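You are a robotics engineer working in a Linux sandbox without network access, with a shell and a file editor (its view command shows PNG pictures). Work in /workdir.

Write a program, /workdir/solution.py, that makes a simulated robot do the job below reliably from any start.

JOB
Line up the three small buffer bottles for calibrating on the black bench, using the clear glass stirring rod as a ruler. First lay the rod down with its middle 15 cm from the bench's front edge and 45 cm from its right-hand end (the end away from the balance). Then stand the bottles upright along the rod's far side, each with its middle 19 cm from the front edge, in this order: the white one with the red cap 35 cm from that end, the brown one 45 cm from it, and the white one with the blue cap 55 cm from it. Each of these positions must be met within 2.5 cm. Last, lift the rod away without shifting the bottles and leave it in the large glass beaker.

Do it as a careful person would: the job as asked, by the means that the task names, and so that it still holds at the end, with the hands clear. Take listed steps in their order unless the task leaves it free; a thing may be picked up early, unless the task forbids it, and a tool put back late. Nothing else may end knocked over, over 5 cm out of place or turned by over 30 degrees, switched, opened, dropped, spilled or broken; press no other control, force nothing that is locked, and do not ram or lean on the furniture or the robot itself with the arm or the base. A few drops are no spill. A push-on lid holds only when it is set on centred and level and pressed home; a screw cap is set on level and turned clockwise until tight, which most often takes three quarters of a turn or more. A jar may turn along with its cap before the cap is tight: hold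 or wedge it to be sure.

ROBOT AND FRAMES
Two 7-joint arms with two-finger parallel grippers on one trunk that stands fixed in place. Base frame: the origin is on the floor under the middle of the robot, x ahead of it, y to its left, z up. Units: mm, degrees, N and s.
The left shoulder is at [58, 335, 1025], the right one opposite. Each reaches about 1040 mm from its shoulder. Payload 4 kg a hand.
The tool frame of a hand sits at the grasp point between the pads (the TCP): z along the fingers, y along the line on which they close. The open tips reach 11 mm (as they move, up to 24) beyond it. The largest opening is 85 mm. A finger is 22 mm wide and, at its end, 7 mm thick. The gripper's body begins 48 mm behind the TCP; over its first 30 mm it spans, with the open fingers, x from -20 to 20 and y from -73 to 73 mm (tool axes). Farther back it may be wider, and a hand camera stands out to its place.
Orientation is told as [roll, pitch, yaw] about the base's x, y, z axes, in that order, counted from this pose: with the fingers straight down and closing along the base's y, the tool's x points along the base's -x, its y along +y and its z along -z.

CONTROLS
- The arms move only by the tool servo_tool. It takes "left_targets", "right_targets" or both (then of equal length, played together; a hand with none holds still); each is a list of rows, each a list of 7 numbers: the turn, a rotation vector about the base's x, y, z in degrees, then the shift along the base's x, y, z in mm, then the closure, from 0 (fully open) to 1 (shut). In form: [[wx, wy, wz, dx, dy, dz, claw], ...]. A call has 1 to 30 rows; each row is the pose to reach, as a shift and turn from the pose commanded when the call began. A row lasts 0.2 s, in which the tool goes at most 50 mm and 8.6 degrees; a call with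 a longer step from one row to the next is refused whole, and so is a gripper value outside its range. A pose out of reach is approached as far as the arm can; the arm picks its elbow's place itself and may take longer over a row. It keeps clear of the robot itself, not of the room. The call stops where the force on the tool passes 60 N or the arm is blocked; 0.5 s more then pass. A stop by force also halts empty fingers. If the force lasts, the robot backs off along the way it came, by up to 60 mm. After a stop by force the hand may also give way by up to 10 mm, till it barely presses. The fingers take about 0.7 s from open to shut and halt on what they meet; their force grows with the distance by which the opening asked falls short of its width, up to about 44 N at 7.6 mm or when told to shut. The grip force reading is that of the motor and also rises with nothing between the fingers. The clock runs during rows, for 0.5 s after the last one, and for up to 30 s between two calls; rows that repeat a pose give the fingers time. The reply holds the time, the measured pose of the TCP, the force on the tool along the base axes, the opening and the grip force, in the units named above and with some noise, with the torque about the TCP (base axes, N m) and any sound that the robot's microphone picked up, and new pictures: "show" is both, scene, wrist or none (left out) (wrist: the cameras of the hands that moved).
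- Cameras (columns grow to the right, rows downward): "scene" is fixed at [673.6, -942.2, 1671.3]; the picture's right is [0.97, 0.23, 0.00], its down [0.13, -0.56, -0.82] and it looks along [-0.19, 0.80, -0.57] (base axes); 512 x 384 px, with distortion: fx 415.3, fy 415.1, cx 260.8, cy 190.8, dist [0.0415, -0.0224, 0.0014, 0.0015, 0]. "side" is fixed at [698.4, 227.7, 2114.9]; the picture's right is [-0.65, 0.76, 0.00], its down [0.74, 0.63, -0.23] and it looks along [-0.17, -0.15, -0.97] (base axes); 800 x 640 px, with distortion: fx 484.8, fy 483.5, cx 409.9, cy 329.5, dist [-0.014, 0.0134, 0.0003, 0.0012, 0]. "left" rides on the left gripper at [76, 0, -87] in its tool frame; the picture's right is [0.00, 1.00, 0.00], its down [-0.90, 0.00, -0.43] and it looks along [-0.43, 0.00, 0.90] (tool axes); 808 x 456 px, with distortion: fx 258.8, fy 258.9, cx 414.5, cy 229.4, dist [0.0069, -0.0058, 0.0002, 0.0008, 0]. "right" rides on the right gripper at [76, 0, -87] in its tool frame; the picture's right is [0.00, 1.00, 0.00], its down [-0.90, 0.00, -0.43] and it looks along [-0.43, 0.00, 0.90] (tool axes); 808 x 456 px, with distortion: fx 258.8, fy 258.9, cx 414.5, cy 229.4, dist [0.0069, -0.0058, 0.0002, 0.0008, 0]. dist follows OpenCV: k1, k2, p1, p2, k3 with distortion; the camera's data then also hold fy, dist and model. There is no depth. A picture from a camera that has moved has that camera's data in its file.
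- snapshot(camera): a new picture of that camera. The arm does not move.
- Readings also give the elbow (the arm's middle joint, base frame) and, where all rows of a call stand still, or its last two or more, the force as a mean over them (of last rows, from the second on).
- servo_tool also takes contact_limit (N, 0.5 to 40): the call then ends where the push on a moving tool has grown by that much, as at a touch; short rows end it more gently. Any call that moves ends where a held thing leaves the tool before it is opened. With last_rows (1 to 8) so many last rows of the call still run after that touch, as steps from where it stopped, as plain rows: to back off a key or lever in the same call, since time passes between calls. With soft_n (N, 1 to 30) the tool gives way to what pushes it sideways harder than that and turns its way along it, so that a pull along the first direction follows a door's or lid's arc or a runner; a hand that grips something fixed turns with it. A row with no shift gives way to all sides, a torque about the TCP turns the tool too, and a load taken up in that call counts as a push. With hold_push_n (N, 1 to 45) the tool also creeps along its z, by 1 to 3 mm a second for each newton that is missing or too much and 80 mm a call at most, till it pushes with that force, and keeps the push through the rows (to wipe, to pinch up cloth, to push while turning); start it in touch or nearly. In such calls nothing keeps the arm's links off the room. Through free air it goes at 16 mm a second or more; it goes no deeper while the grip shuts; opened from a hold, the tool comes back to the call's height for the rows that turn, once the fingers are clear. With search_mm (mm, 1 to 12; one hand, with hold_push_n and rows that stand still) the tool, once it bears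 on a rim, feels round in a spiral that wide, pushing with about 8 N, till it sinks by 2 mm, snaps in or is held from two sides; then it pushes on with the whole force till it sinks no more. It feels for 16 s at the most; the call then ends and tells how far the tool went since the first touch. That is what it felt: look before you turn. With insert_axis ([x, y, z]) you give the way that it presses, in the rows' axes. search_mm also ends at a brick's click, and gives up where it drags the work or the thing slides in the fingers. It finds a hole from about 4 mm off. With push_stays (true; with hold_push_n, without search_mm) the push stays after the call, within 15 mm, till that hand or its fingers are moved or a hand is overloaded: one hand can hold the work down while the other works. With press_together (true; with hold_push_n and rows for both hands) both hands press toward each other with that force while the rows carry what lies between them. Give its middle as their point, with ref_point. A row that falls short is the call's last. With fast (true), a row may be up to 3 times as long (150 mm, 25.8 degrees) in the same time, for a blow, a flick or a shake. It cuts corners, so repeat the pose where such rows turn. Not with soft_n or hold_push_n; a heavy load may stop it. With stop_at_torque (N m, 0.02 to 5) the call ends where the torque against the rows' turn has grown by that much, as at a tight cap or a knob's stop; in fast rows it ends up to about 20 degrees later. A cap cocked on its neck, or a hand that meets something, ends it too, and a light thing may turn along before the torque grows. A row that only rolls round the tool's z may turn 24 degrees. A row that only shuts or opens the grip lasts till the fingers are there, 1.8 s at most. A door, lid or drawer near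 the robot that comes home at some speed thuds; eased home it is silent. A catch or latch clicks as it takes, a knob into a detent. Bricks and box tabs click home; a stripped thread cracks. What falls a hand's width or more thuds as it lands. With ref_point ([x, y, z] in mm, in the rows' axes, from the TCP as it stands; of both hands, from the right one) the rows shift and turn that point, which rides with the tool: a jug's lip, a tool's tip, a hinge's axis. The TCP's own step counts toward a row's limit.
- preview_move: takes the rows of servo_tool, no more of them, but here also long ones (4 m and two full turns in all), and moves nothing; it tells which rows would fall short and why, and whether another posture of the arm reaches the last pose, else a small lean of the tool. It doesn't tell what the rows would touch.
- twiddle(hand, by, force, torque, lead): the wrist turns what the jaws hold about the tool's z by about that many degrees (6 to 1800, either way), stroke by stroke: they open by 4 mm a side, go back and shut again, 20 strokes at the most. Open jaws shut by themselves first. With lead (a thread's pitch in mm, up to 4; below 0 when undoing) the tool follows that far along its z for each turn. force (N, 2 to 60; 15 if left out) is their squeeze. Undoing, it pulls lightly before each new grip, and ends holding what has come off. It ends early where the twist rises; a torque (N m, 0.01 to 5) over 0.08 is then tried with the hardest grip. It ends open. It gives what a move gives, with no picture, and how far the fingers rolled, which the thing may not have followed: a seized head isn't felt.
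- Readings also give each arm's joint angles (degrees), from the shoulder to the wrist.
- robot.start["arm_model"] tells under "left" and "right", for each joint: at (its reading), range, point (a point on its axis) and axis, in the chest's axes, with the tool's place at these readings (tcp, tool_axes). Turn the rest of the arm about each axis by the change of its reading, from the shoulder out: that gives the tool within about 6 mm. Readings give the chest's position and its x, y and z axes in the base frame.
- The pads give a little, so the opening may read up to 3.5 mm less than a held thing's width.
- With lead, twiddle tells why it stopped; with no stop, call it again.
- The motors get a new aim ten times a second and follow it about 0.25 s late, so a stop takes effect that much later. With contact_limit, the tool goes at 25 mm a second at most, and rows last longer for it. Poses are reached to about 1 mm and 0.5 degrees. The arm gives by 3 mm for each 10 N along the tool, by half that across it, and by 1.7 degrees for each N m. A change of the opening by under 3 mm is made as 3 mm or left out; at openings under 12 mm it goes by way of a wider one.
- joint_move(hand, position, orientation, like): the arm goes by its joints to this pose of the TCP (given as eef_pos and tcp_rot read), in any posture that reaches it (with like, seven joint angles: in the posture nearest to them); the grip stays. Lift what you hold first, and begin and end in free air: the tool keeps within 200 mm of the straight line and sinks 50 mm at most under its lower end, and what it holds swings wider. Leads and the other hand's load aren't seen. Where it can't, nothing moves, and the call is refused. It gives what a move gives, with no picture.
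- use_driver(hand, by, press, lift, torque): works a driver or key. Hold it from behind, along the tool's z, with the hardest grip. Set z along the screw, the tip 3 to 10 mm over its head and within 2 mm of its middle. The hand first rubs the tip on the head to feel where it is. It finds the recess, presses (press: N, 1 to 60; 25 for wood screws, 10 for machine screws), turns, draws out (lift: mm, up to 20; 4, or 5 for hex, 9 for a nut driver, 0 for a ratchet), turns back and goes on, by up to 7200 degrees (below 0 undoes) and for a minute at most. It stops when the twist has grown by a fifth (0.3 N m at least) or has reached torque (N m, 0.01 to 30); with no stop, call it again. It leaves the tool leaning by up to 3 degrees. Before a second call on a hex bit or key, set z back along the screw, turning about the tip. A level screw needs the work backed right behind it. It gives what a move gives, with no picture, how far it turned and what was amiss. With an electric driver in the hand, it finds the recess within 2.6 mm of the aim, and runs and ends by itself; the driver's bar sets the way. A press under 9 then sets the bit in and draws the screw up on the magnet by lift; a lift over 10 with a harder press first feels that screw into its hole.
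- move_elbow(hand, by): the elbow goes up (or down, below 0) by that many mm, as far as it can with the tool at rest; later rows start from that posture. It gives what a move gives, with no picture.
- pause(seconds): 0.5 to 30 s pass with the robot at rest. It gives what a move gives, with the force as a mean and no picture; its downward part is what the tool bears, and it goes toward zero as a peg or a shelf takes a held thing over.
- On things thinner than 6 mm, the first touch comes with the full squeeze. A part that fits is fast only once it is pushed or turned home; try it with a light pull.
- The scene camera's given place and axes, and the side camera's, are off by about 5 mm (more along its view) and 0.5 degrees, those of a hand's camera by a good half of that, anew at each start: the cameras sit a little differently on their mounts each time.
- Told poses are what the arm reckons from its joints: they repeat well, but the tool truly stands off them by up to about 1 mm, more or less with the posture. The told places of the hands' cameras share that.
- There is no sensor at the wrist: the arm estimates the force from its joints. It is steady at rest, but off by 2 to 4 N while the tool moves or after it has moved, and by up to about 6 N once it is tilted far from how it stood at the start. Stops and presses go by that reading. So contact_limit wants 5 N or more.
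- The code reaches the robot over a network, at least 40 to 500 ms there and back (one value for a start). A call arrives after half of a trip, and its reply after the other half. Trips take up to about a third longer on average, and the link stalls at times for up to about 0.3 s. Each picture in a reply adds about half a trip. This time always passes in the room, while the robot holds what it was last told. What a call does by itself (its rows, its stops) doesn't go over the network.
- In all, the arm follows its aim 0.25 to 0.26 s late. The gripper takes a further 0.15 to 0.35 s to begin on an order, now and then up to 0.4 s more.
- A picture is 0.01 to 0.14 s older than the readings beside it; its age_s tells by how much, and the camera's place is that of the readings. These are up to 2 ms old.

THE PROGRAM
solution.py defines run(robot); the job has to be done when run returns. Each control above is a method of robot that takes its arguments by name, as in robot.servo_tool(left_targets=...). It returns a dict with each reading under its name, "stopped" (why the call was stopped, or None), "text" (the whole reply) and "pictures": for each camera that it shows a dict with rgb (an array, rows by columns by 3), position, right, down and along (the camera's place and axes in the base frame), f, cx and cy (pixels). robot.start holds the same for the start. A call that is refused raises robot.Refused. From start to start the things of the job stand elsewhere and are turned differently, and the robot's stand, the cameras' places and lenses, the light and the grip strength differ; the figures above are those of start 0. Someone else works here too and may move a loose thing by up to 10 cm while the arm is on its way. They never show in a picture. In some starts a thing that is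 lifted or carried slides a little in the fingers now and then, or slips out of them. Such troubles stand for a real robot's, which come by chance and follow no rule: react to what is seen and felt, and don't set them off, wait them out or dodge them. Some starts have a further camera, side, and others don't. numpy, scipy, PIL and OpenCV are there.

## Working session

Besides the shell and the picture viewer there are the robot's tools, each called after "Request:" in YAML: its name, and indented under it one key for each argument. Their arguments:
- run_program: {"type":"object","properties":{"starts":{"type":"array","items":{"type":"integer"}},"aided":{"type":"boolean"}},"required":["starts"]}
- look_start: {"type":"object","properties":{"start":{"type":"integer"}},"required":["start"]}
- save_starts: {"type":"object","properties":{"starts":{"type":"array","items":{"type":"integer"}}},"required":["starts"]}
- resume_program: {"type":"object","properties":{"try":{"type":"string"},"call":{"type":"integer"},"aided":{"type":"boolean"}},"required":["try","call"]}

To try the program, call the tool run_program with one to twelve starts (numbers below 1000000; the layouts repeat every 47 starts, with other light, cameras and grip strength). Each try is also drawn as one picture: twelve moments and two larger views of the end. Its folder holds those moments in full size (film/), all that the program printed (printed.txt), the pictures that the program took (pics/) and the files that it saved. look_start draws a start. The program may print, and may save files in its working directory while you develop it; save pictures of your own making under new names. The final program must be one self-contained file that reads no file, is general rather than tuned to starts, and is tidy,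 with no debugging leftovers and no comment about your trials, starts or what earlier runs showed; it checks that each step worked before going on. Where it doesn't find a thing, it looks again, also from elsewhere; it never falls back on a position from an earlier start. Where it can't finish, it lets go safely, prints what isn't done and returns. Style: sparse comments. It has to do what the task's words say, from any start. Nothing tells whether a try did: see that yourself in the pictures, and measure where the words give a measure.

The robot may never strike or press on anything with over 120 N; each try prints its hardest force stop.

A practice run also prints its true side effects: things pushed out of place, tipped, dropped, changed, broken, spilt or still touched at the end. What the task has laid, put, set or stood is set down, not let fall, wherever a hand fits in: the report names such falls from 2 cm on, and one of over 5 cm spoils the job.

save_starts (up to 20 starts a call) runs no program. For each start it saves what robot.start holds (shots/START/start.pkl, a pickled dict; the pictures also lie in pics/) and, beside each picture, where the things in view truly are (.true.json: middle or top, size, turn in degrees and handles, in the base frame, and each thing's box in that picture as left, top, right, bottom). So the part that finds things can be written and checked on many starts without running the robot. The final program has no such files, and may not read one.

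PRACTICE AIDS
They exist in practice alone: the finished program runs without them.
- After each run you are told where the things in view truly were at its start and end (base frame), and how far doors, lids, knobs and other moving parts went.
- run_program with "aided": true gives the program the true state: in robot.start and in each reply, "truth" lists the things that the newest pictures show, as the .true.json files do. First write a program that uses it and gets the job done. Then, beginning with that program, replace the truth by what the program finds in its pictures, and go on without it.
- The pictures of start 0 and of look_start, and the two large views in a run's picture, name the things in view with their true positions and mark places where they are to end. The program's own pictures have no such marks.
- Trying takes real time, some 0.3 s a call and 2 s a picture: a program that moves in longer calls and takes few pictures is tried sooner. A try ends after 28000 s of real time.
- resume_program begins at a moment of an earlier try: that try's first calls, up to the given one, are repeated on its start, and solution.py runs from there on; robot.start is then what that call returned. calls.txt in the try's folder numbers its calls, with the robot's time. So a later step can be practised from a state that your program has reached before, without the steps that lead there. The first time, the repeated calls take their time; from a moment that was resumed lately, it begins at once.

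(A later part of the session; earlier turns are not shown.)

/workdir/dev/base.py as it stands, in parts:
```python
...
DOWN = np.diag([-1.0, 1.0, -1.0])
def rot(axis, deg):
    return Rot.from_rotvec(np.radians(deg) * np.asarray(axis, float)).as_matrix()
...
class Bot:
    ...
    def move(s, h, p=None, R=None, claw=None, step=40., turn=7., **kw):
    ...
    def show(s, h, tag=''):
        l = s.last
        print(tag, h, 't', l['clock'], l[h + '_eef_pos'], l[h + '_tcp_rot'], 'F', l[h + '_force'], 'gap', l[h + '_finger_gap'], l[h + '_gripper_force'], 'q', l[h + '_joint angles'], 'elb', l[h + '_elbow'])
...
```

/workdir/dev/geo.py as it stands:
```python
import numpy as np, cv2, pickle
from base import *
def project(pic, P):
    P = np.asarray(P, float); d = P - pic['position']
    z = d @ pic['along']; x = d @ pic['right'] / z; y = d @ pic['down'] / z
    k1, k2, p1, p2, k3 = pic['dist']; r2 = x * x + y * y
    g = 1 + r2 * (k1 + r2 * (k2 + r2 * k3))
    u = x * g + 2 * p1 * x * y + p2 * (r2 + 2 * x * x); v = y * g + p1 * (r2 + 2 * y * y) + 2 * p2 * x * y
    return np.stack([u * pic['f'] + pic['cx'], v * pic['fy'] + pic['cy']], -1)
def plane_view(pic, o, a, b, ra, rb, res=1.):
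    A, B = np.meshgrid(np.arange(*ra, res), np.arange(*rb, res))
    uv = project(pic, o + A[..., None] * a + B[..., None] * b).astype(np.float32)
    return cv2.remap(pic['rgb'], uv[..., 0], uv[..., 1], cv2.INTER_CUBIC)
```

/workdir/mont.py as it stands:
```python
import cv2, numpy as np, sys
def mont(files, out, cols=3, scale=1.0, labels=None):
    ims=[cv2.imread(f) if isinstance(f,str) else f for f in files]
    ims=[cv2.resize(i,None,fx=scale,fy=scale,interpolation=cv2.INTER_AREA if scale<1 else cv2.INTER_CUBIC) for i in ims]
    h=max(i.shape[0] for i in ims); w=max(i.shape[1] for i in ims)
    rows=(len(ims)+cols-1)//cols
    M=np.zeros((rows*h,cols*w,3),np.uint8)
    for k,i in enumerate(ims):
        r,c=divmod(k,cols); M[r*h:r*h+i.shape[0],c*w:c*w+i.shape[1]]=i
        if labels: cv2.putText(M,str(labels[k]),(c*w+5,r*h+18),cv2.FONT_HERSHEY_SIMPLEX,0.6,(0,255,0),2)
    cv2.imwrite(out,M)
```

```bash
cd /workdir; grep -v '^stopped' runs/008_start0/printed.txt | sed 's/ q \[.*//; s/.name.: .stirring rod., //' | head -24; python3 -c "
from mont import mont
import pickle
mont([pickle.load(open(f'runs/008_start0/{k}.pkl','rb'))['pic']['rgb'][...,::-1] for k in ('side2','pre','at','shut','bk1','bk2')],'view/a.png',cols=2)
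"
```

```text
press right t 9.5 [717.0, -296.5, 862.1] [-12.9, 0.1, 90.0] F [-0.5, -0.1, 3.3] gap 19.9 0.3
shut right t 10.7 [717.2, -296.4, 860.7] [-13.5, 0.0, 90.0] F [-0.6, 0.9, 2.1] gap 6.7 43.1
up right t 12.2 [716.4, -296.6, 875.6] [-13.0, 0.1, 90.0] F [1.0, 1.0, 0.1] gap 19.9 0.0
13 0 ROD [721.0, -202.0, 838.0] 0
   after [721.0, -202.0, 838.0] 90.0
press right t 21.1 [715.4, -296.9, 862.5] [-15.2, 0.1, 90.0] F [-1.2, 1.3, 3.3] gap 19.9 0.4
shut right t 22.5 [715.5, -297.0, 860.6] [-15.3, 0.1, 90.0] F [0.6, 1.1, 2.4] gap 6.7 43.4
up right t 24.1 [715.1, -296.6, 876.4] [-15.0, 0.1, 90.0] F [0.0, 1.1, -0.2] gap 19.9 0.1
15 0 ROD [721.0, -202.0, 838.0] 0
   after [721.0, -202.0, 838.0] 90.0
press right t 32.6 [714.8, -297.1, 862.6] [-17.2, 0.0, 90.0] F [-1.6, 1.2, 4.8] gap 19.9 0.2
shut right t 33.8 [714.8, -297.0, 860.9] [-17.3, 0.0, 90.0] F [0.3, 1.1, 3.0] gap 6.3 42.5
up right t 35.4 [714.0, -297.2, 876.5] [-17.1, 0.0, 90.0] F [-0.4, 0.6, -0.5] gap 19.9 0.0
17 0 ROD [721.0, -202.0, 838.0] 0
   after [721.0, -202.0, 838.0] 90.0
press right t 43.7 [713.4, -297.3, 863.3] [-19.8, -0.1, 89.9] F [0.0, 0.5, 4.6] gap 19.9 0.0
shut right t 45.2 [712.8, -297.5, 859.5] [-19.8, -0.1, 89.9] F [1.1, 1.7, -0.4] gap 0.0 34.9
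up right t 46.7 [713.8, -297.0, 878.8] [-19.8, -0.1, 89.9] F [0.6, 1.4, -0.8] gap 19.9 0.0
20 0 ROD [808.0, -202.0, 838.0] 18
   after [808.0, -202.0, 838.0] 91.0
 right t 58.0 [638.9, -199.7, 931.0] [-1.1, 79.9, 178.8] F [2.0, 2.7, -2.3] gap 0.0 35.1
 right t 59.1 [680.5, -140.1, 899.6] [1.7, 80.1, -178.4] F [1.7, 3.3, -1.5] gap 0.0 35.2
shut right t 66.3 [836.2, -179.6, 964.4] [0.2, 40.6, -170.0] F [-0.9, 0.9, 7.0] gap 34.4 43.6
up right t 67.6 [835.7, -180.3, 975.5] [0.1, 40.1, -170.1] F [0.5, 2.6, -3.0] gap 34.4 43.4
```

View /workdir/view/a.png

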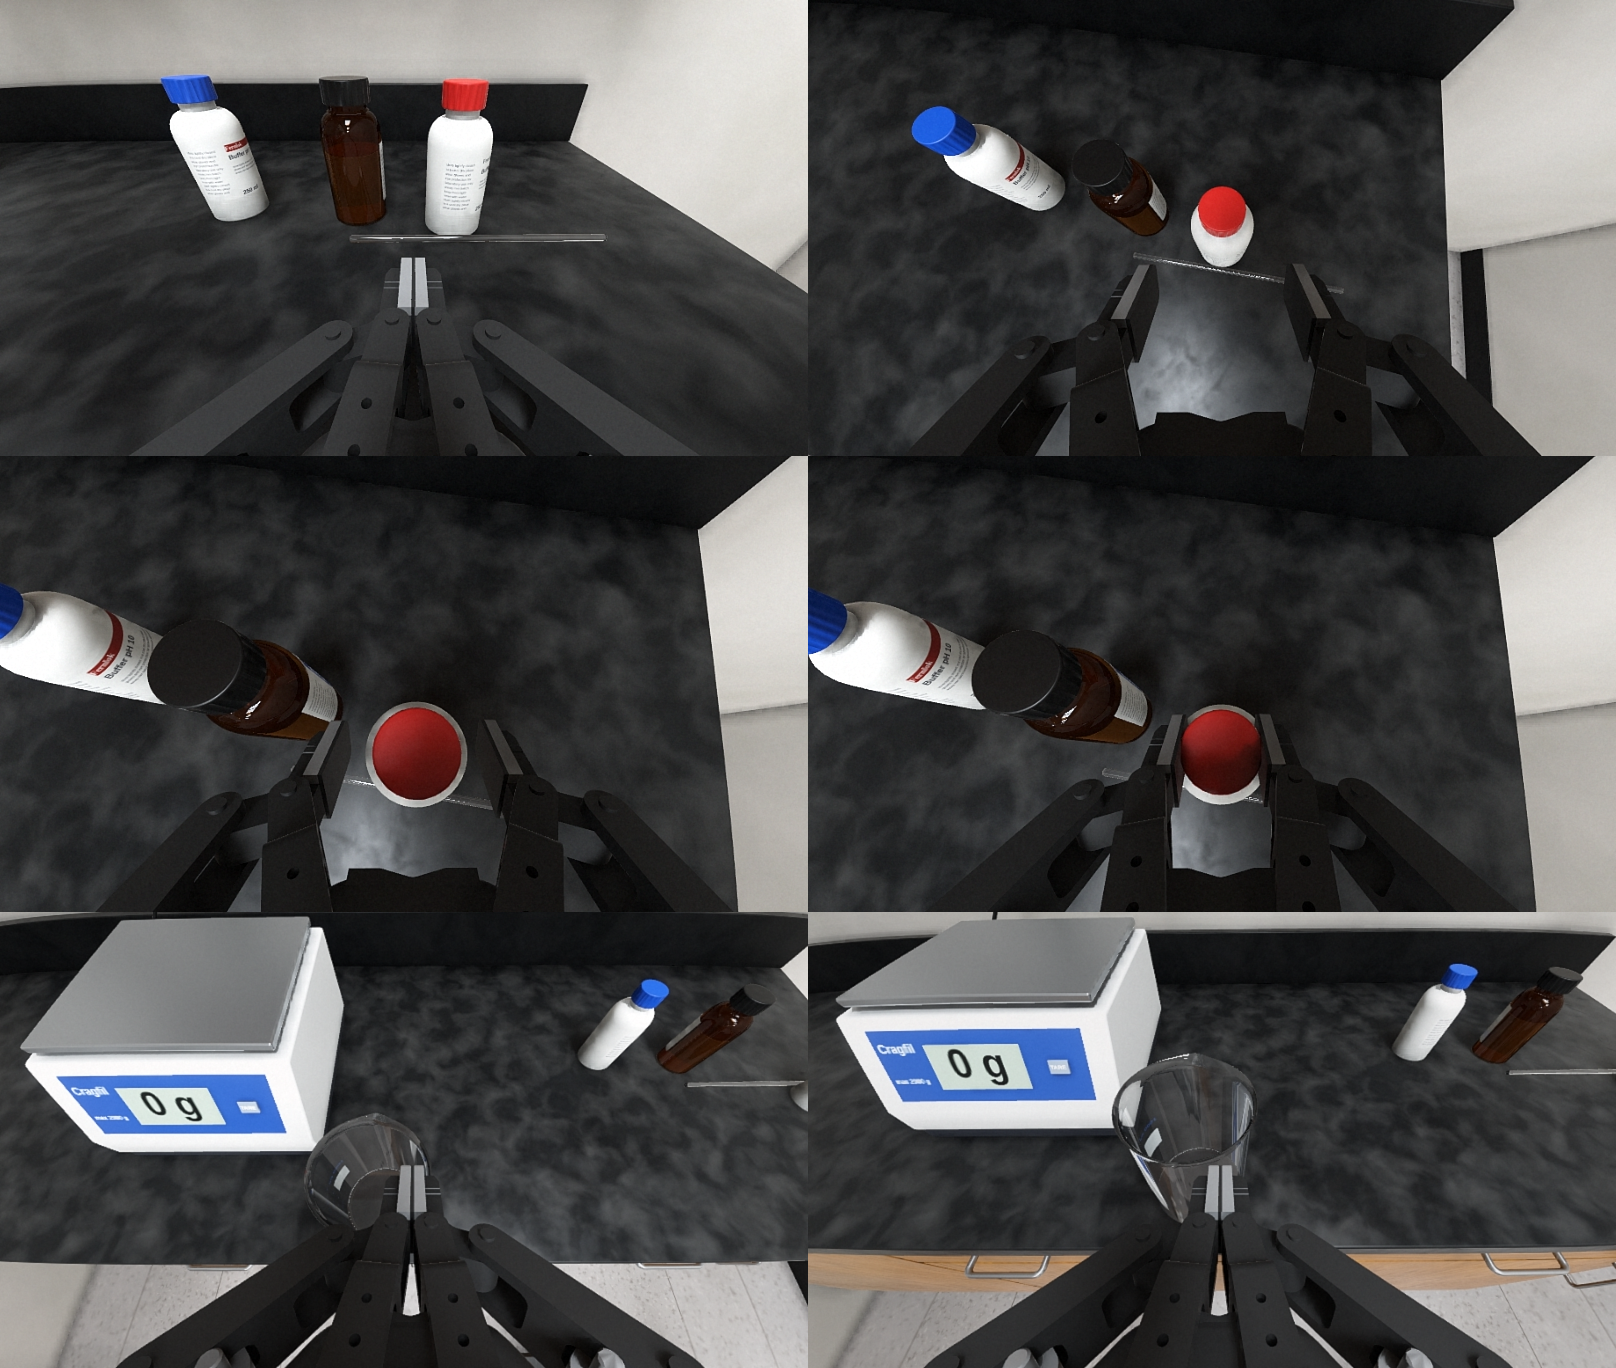

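```bash
cd /workdir/dev; python3 -c "
import sys; sys.path.append('..')
from geo import *
from mont import mont
ims=[]
def grid(im,ra,rb,s):
    im=(255*(im/255.)**.6).astype(np.uint8)[...,::-1].copy()
    for x in range(ra[0],ra[1]+1,10):
        cv2.line(im,((x-ra[0])*s,0),((x-ra[0])*s,1000),(0,160,0) if x else (0,0,255),1); cv2.putText(im,str(x),((x-ra[0])*s,10),0,.3,(255,0,0))
    for z in range(rb[0],rb[1]+1,10):
        cv2.line(im,(0,(z-rb[0])*s),(1000,(z-rb[0])*s),(0,160,0) if z else (0,0,255),1); cv2.putText(im,str(-z),(0,(z-rb[0])*s),0,.35,(255,0,0))
    return im
pic=pickle.load(open('../runs/008_start0/side2.pkl','rb'))['pic']; print(pic['position'])
for c in ([839,-180,835.],[859,-81,835.]):
    d=np.array(c)-pic['position']; d[2]=0; d/=np.linalg.norm(d)
    ims.append(grid(plane_view(pic,np.array(c),np.cross(d,Z),-Z,(-40,40),(-160,20),.25),(-40,40),(-160,20),4))
pic=pickle.load(open('../runs/008_start0/bk2.pkl','rb'))['pic']; print(pic['position'])
ims.append(grid(plane_view(pic,np.array([611,419,981.]),-Y,-X,(-70,70),(-80,80),.25),(-70,70),(-80,80),4))
cv2.imwrite('../view/a.png',np.hstack([np.pad(i,((0,720-len(i)),(0,0),(0,0))) for i in ims]))
# shelf: overlay guesses
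ims=[]
for i,(xe,y0) in ((6,(530,-50)),(11,(530,0)),(8,(530,50)),(4,(530,0))):
    pic=pickle.load(open(f'../shots/{i}/start.pkl','rb'))['pictures']['scene']; im=pic['rgb'][...,::-1].copy()
    for (x,z,c) in ((400,1300,(0,255,0)),(400,1400,(255,0,0)),(600,835,(0,255,255)),(300,1400,(0,0,255))):
        uv=project(pic,[[xe+x,y0+y,z] for y in range(-450,900,20)])
        for u in uv: cv2.circle(im,(int(u[0]),int(u[1])),1,c,-1)
    ims.append(im)
mont(ims,'../view/b.png',cols=2)
"
cat > e5.py <<'E'
NAT = rot(Z, 180) @ DOWN
def run(robot):
    b = Bot(robot); h = 'right'
    b.move(h, [560, -330, 1100], rot(Z, 90) @ DOWN)
    t=time.time()
    r = robot.preview_move(right_targets=[[0,0,0,x-560,30,860-1100,0] for x in range(760,800,4)])
    print(time.time()-t, r)
    r = robot.preview_move(right_targets=[[0,0,0,100,30,-100,0],[0,0,170,100,30,-100,0],[0,0,340,100,30,-100,0]])
    print(r)
    r = robot.preview_move(right_targets=[[0,0,0,100,30,-100,0]])
    print(r)
    for x in range(766,790,4):
        b.move(h, [x,-300,880]); b.show(h, x)
E
cd ..; cat dev/base.py dev/e5.py > solution.py
```

```text
[ 608.3 -139.1  989.2]
[ 473.1  392.  1124.3]
```

View /workdir/view/a.png

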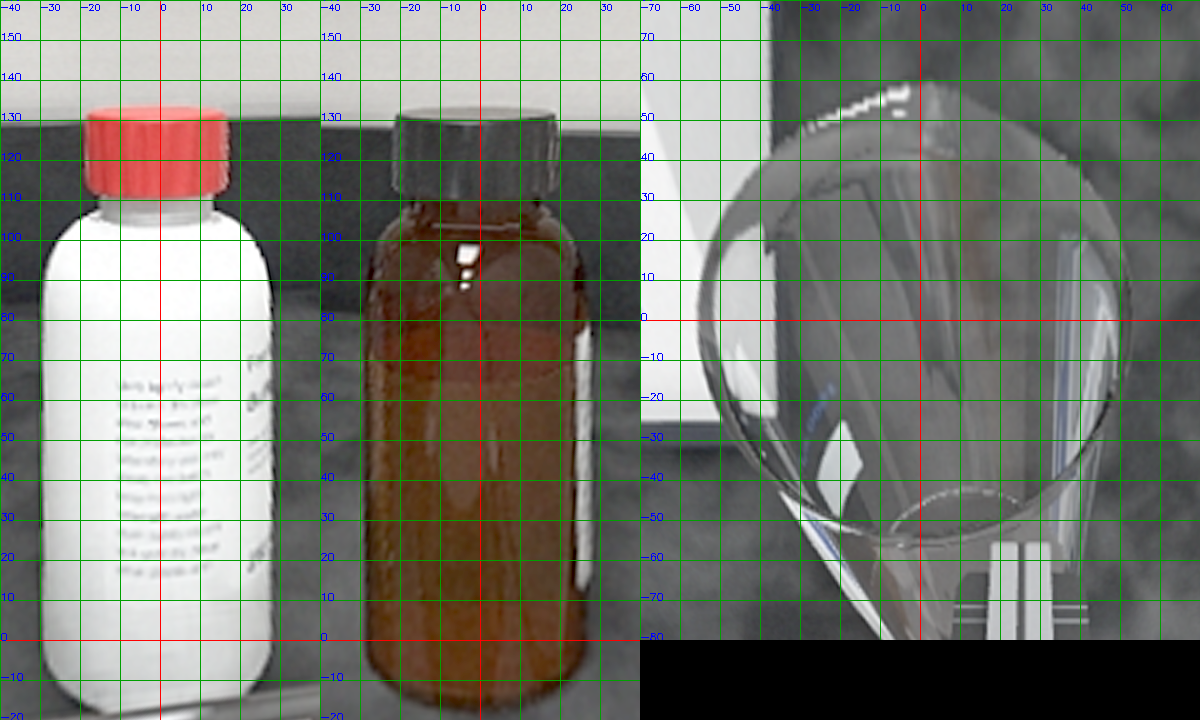

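View /workdir/view/b.png

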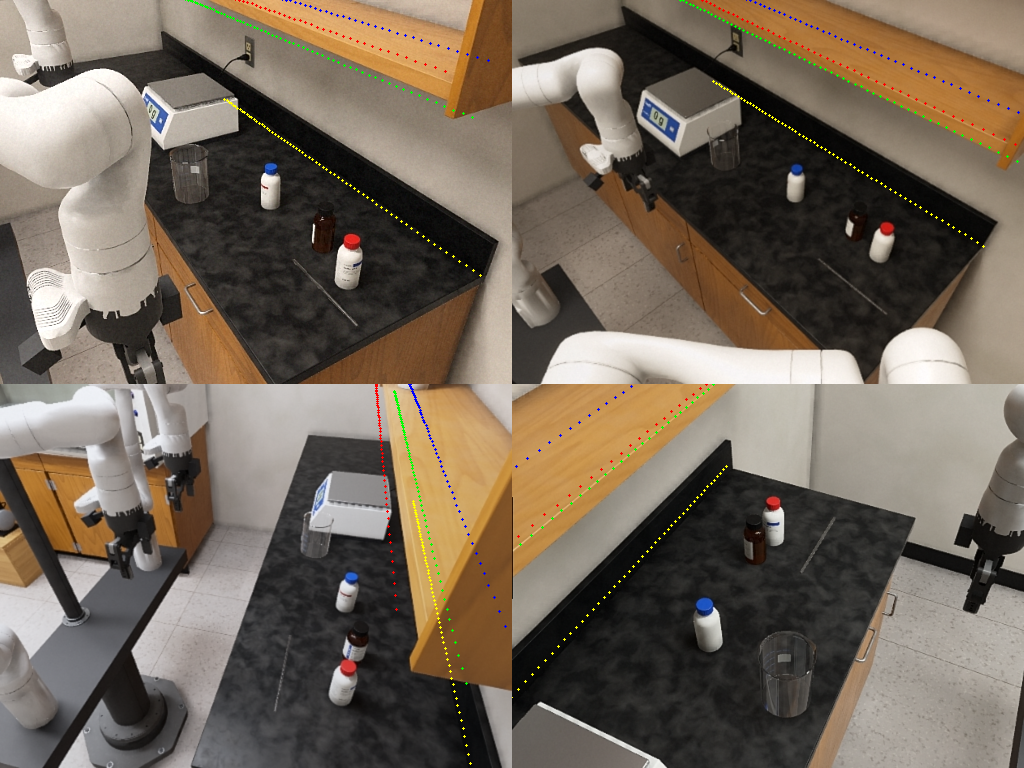

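Request:
run_program:
  starts: [0]
  aided: true

```text
start 0: the program ran to its end; ended at 10 s after 10 calls; force stops 0; side effects: none; picture: runs/009_start0/film.png
truly, at the start (base frame, mm): stirring rod middle [722.0, -202.0, 838.0], turned 90.0 degrees; balance bench top top [760.0, 50.0, 835.0], turned 0.0 degrees; acid buffer bottle middle [839.0, -180.0, 900.0], turned -29.0 degrees; neutral buffer bottle middle [859.0, -81.0, 900.0], turned 76.0 degrees; alkaline buffer bottle middle [868.0, 58.0, 900.0], turned -17.0 degrees; large beaker middle [611.0, 419.0, 908.0], turned 176.0 degrees
truly, at the end (base frame, mm): stirring rod middle [722.0, -202.0, 838.0], turned 90.0 degrees; balance bench top top [760.0, 50.0, 835.0], turned 0.0 degrees; acid buffer bottle middle [839.0, -180.0, 900.0], turned -29.0 degrees; neutral buffer bottle middle [859.0, -81.0, 900.0], turned 76.0 degrees; alkaline buffer bottle middle [868.0, 58.0, 900.0], turned -17.0 degrees; large beaker middle [611.0, 419.0, 908.0], turned 176.0 degrees; bottle cap middle [839.0, -180.0, 959.0], turned -29.0 degrees; bottle cap middle [859.0, -81.0, 959.0], turned 76.0 degrees; spares drawer middle [741.0, -54.0, 680.0], slid to 0.0 (shut 0.0, open 350.0); bottle cap middle [868.0, 58.0, 959.0], turned -17.0 degrees
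truly, parts that move: spares drawer slides from 0 (shut) to 350 (open) mm: 0 at the start, 0 to 0 on the way, 0 at the end
835.0, 981.0]}, {'name': 'bottle cap', 'centre': [839.0, -180.0, 959.0], 'size': [35.0, 35.0, 19.0], 'yaw': -29.0, 'tilt': 0, 'foot_top_z': [949.0, 968.0]}, {'name': 'bottle cap', 'centre': [859.0, -81.0, 959.0], 'size': [40.0, 40.0, 19.0], 'yaw': 76.0, 'tilt': 0, 'foot_top_z': [949.0, 968.0]}], 'pictures': {}}
{'stopped': None, 'text': 'every row is in reach', 'every row is in reach': '', 'truth': [{'name': 'stirring rod', 'centre': [722.0, -202.0, 838.0], 'size': [250.0, 7.0, 7.0], 'yaw': 90.0, 'tilt': 0, 'foot_top_z': [835.0, 842.0]}, {'name': 'balance bench top', 'top': [760.0, 50.0, 835.0], 'size': [360.0, 800.0], 'yaw': 0.0}, {'name': 'acid buffer bottle', 'centre': [839.0, -180.0, 900.0], 'size': [56.0, 56.0, 130.0], 'yaw': -29.0, 'tilt': 0, 'foot_top_z': [835.0, 964.0]}, {'name': 'neutral buffer bottle', 'centre': [859.0, -81.0, 900.0], 'size': [56.0, 56.0, 130.0], 'yaw': 76.0, 'tilt': 0, 'foot_top_z': [835.0, 964.0]}, {'name': 'alkaline buffer bottle', 'centre': [868.0, 58.0, 900.0], 'size': [56.0, 56.0, 130.0], 'yaw': -17.0, 'tilt': 0, 'foot_top_z': [835.0, 964.0]}, {'name': 'large beaker', 'centre': [611.0, 419.0, 908.0], 'size': [112.0, 112.0, 146.0], 'yaw': 176.0, 'tilt': 0, 'foot_top_z': [835.0, 981.0]}, {'name': 'bottle cap', 'centre': [839.0, -180.0, 959.0], 'size': [35.0, 35.0, 19.0], 'yaw': -29.0, 'tilt': 0, 'foot_top_z': [949.0, 968.0]}, {'name': 'bottle cap', 'centre': [859.0, -81.0, 959.0], 'size': [40.0, 40.0, 19.0], 'yaw': 76.0, 'tilt': 0, 'foot_top_z': [949.0, 968.0]}], 'pictures': {}}
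766 right t 5.6 [765.1, -299.6, 881.2] [0.1, 0.1, 90.1] F [0.0, 0.1, 0.9] gap 85.3 0.6 q [1.8, 68.9, -3.9, 18.6, 3.7, 92.6, -93.0] elb [451.9, -322.9, 1177.1]
770 right t 6.3 [769.8, -299.8, 879.5] [0.0, 0.1, 90.0] F [-1.3, 0.3, -0.4] gap 85.3 0.0 q [1.9, 70.8, -3.8, 14.6, 3.7, 94.6, -92.8] elb [457.0, -321.9, 1162.9]
774 right t 7.2 [774.0, -300.9, 878.9] [0.1, 0.1, 90.0] F [-0.1, -1.2, 0.2] gap 85.3 0.1 q [2.1, 73.8, -3.6, 7.8, 3.6, 98.4, -92.5] elb [463.9, -321.1, 1142.0]
778 right t 8.0 [777.2, -300.0, 880.9] [-0.3, 0.1, 90.0] F [0.6, -0.9, 0.2] gap 85.3 0.0 q [2.3, 76.4, -3.4, 1.6, 3.5, 101.7, -92.4] elb [469.1, -318.9, 1123.9]
782 right t 8.7 [776.7, -299.9, 880.9] [-0.2, 0.1, 90.0] F [-0.4, 0.0, -0.1] gap 85.3 0.0 q [2.3, 76.3, -3.4, 1.8, 3.5, 101.7, -92.4] elb [468.9, -319.1, 1125.0]
786 right t 9.5 [777.5, -299.7, 879.7] [-0.3, 0.1, 90.0] F [0.7, -0.1, -0.2] gap 85.3 0.1 q [2.3, 76.5, -3.4, 1.4, 3.5, 101.7, -92.4] elb [468.9, -318.9, 1123.1]
```

```bash
cd /workdir; sed "s/'truth'.*//" runs/009_start0/printed.txt | head -2 | cut -c1-1200; cd dev; python3 -c "
from geo import *
from scipy.optimize import least_squares
obs=[(6,530,-50,(455,118)),(11,530,0,(499,168)),(8,530,50,(411,285)),(0,530,0,(492,227)),(10,530,0,(457,224))]
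P={i:pickle.load(open(f'../shots/{i}/start.pkl','rb'))['pictures']['scene'] for i,*_ in obs}
f=lambda p:np.concatenate([project(P[i],p+[xe,y0,0])-u for i,xe,y0,u in obs])
r=least_squares(f,np.array([350,-450,1330.]));print(r.x,r.fun.round(1))
"; cd ..; python3 - <<'E'
import sys; sys.path.append('dev')
from geo import *
from mont import mont
ims=[]
for i,(xe,y0) in ((0,(530,0)),(3,(530,50)),(12,(580,0)),(45,(530,-50)),(19,(530,0)),(44,(580,50))):
    pic=pickle.load(open(f'shots/{i}/start.pkl','rb'))['pictures']['scene']; im=pic['rgb'][...,::-1].copy()
    for x in (120,470):
      for y in (510,800):
        uv=project(pic,[[xe+x,y0+y,z] for z in range(835,1003,8)])
        for u in uv: cv2.circle(im,(int(u[0]),int(u[1])),1,(0,255,0),-1)
    ims.append(im)
mont(ims,'view/b.png',cols=3)
E
```

```text
0.4151020050048828 {'stopped': None, 'text': 'right hand would fall short: row 8, 9, 10 (row 8: joint 4 at its end (1 is at the shoulder); short by 6.0 mm and 0.0 degrees; no clear posture reaches the last pose from here; it does with the tool turned by [0.0, -15.0, 0.0] degrees about the base axes)', 'right hand would fall short': 'row 8, 9, 10 (row 8: joint 4 at its end (1 is at the shoulder); short by 6.0 mm and 0.0 degrees; no clear posture reaches the last pose from here; it does with the tool turned by [0.0, -15.0, 0.0] degrees about the base axes)', 
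{'stopped': None, 'text': 'right hand would fall short: row 3 (row 3: joint 6, 7 at its end (1 is at the shoulder); short by 1.0 mm and 38.0 degrees; another posture of the arm reaches the last pose)', 'right hand would fall short': 'row 3 (row 3: joint 6, 7 at its end (1 is at the shoulder); short by 1.0 mm and 38.0 degrees; another posture of the arm reaches the last pose)', 
[ 337.62341944 -456.68640459 1317.53171697] [-1.3 -0.2 -0.8  2.6  2.7 -0.4 -3.1 -0.9  3.3  0.3]
```

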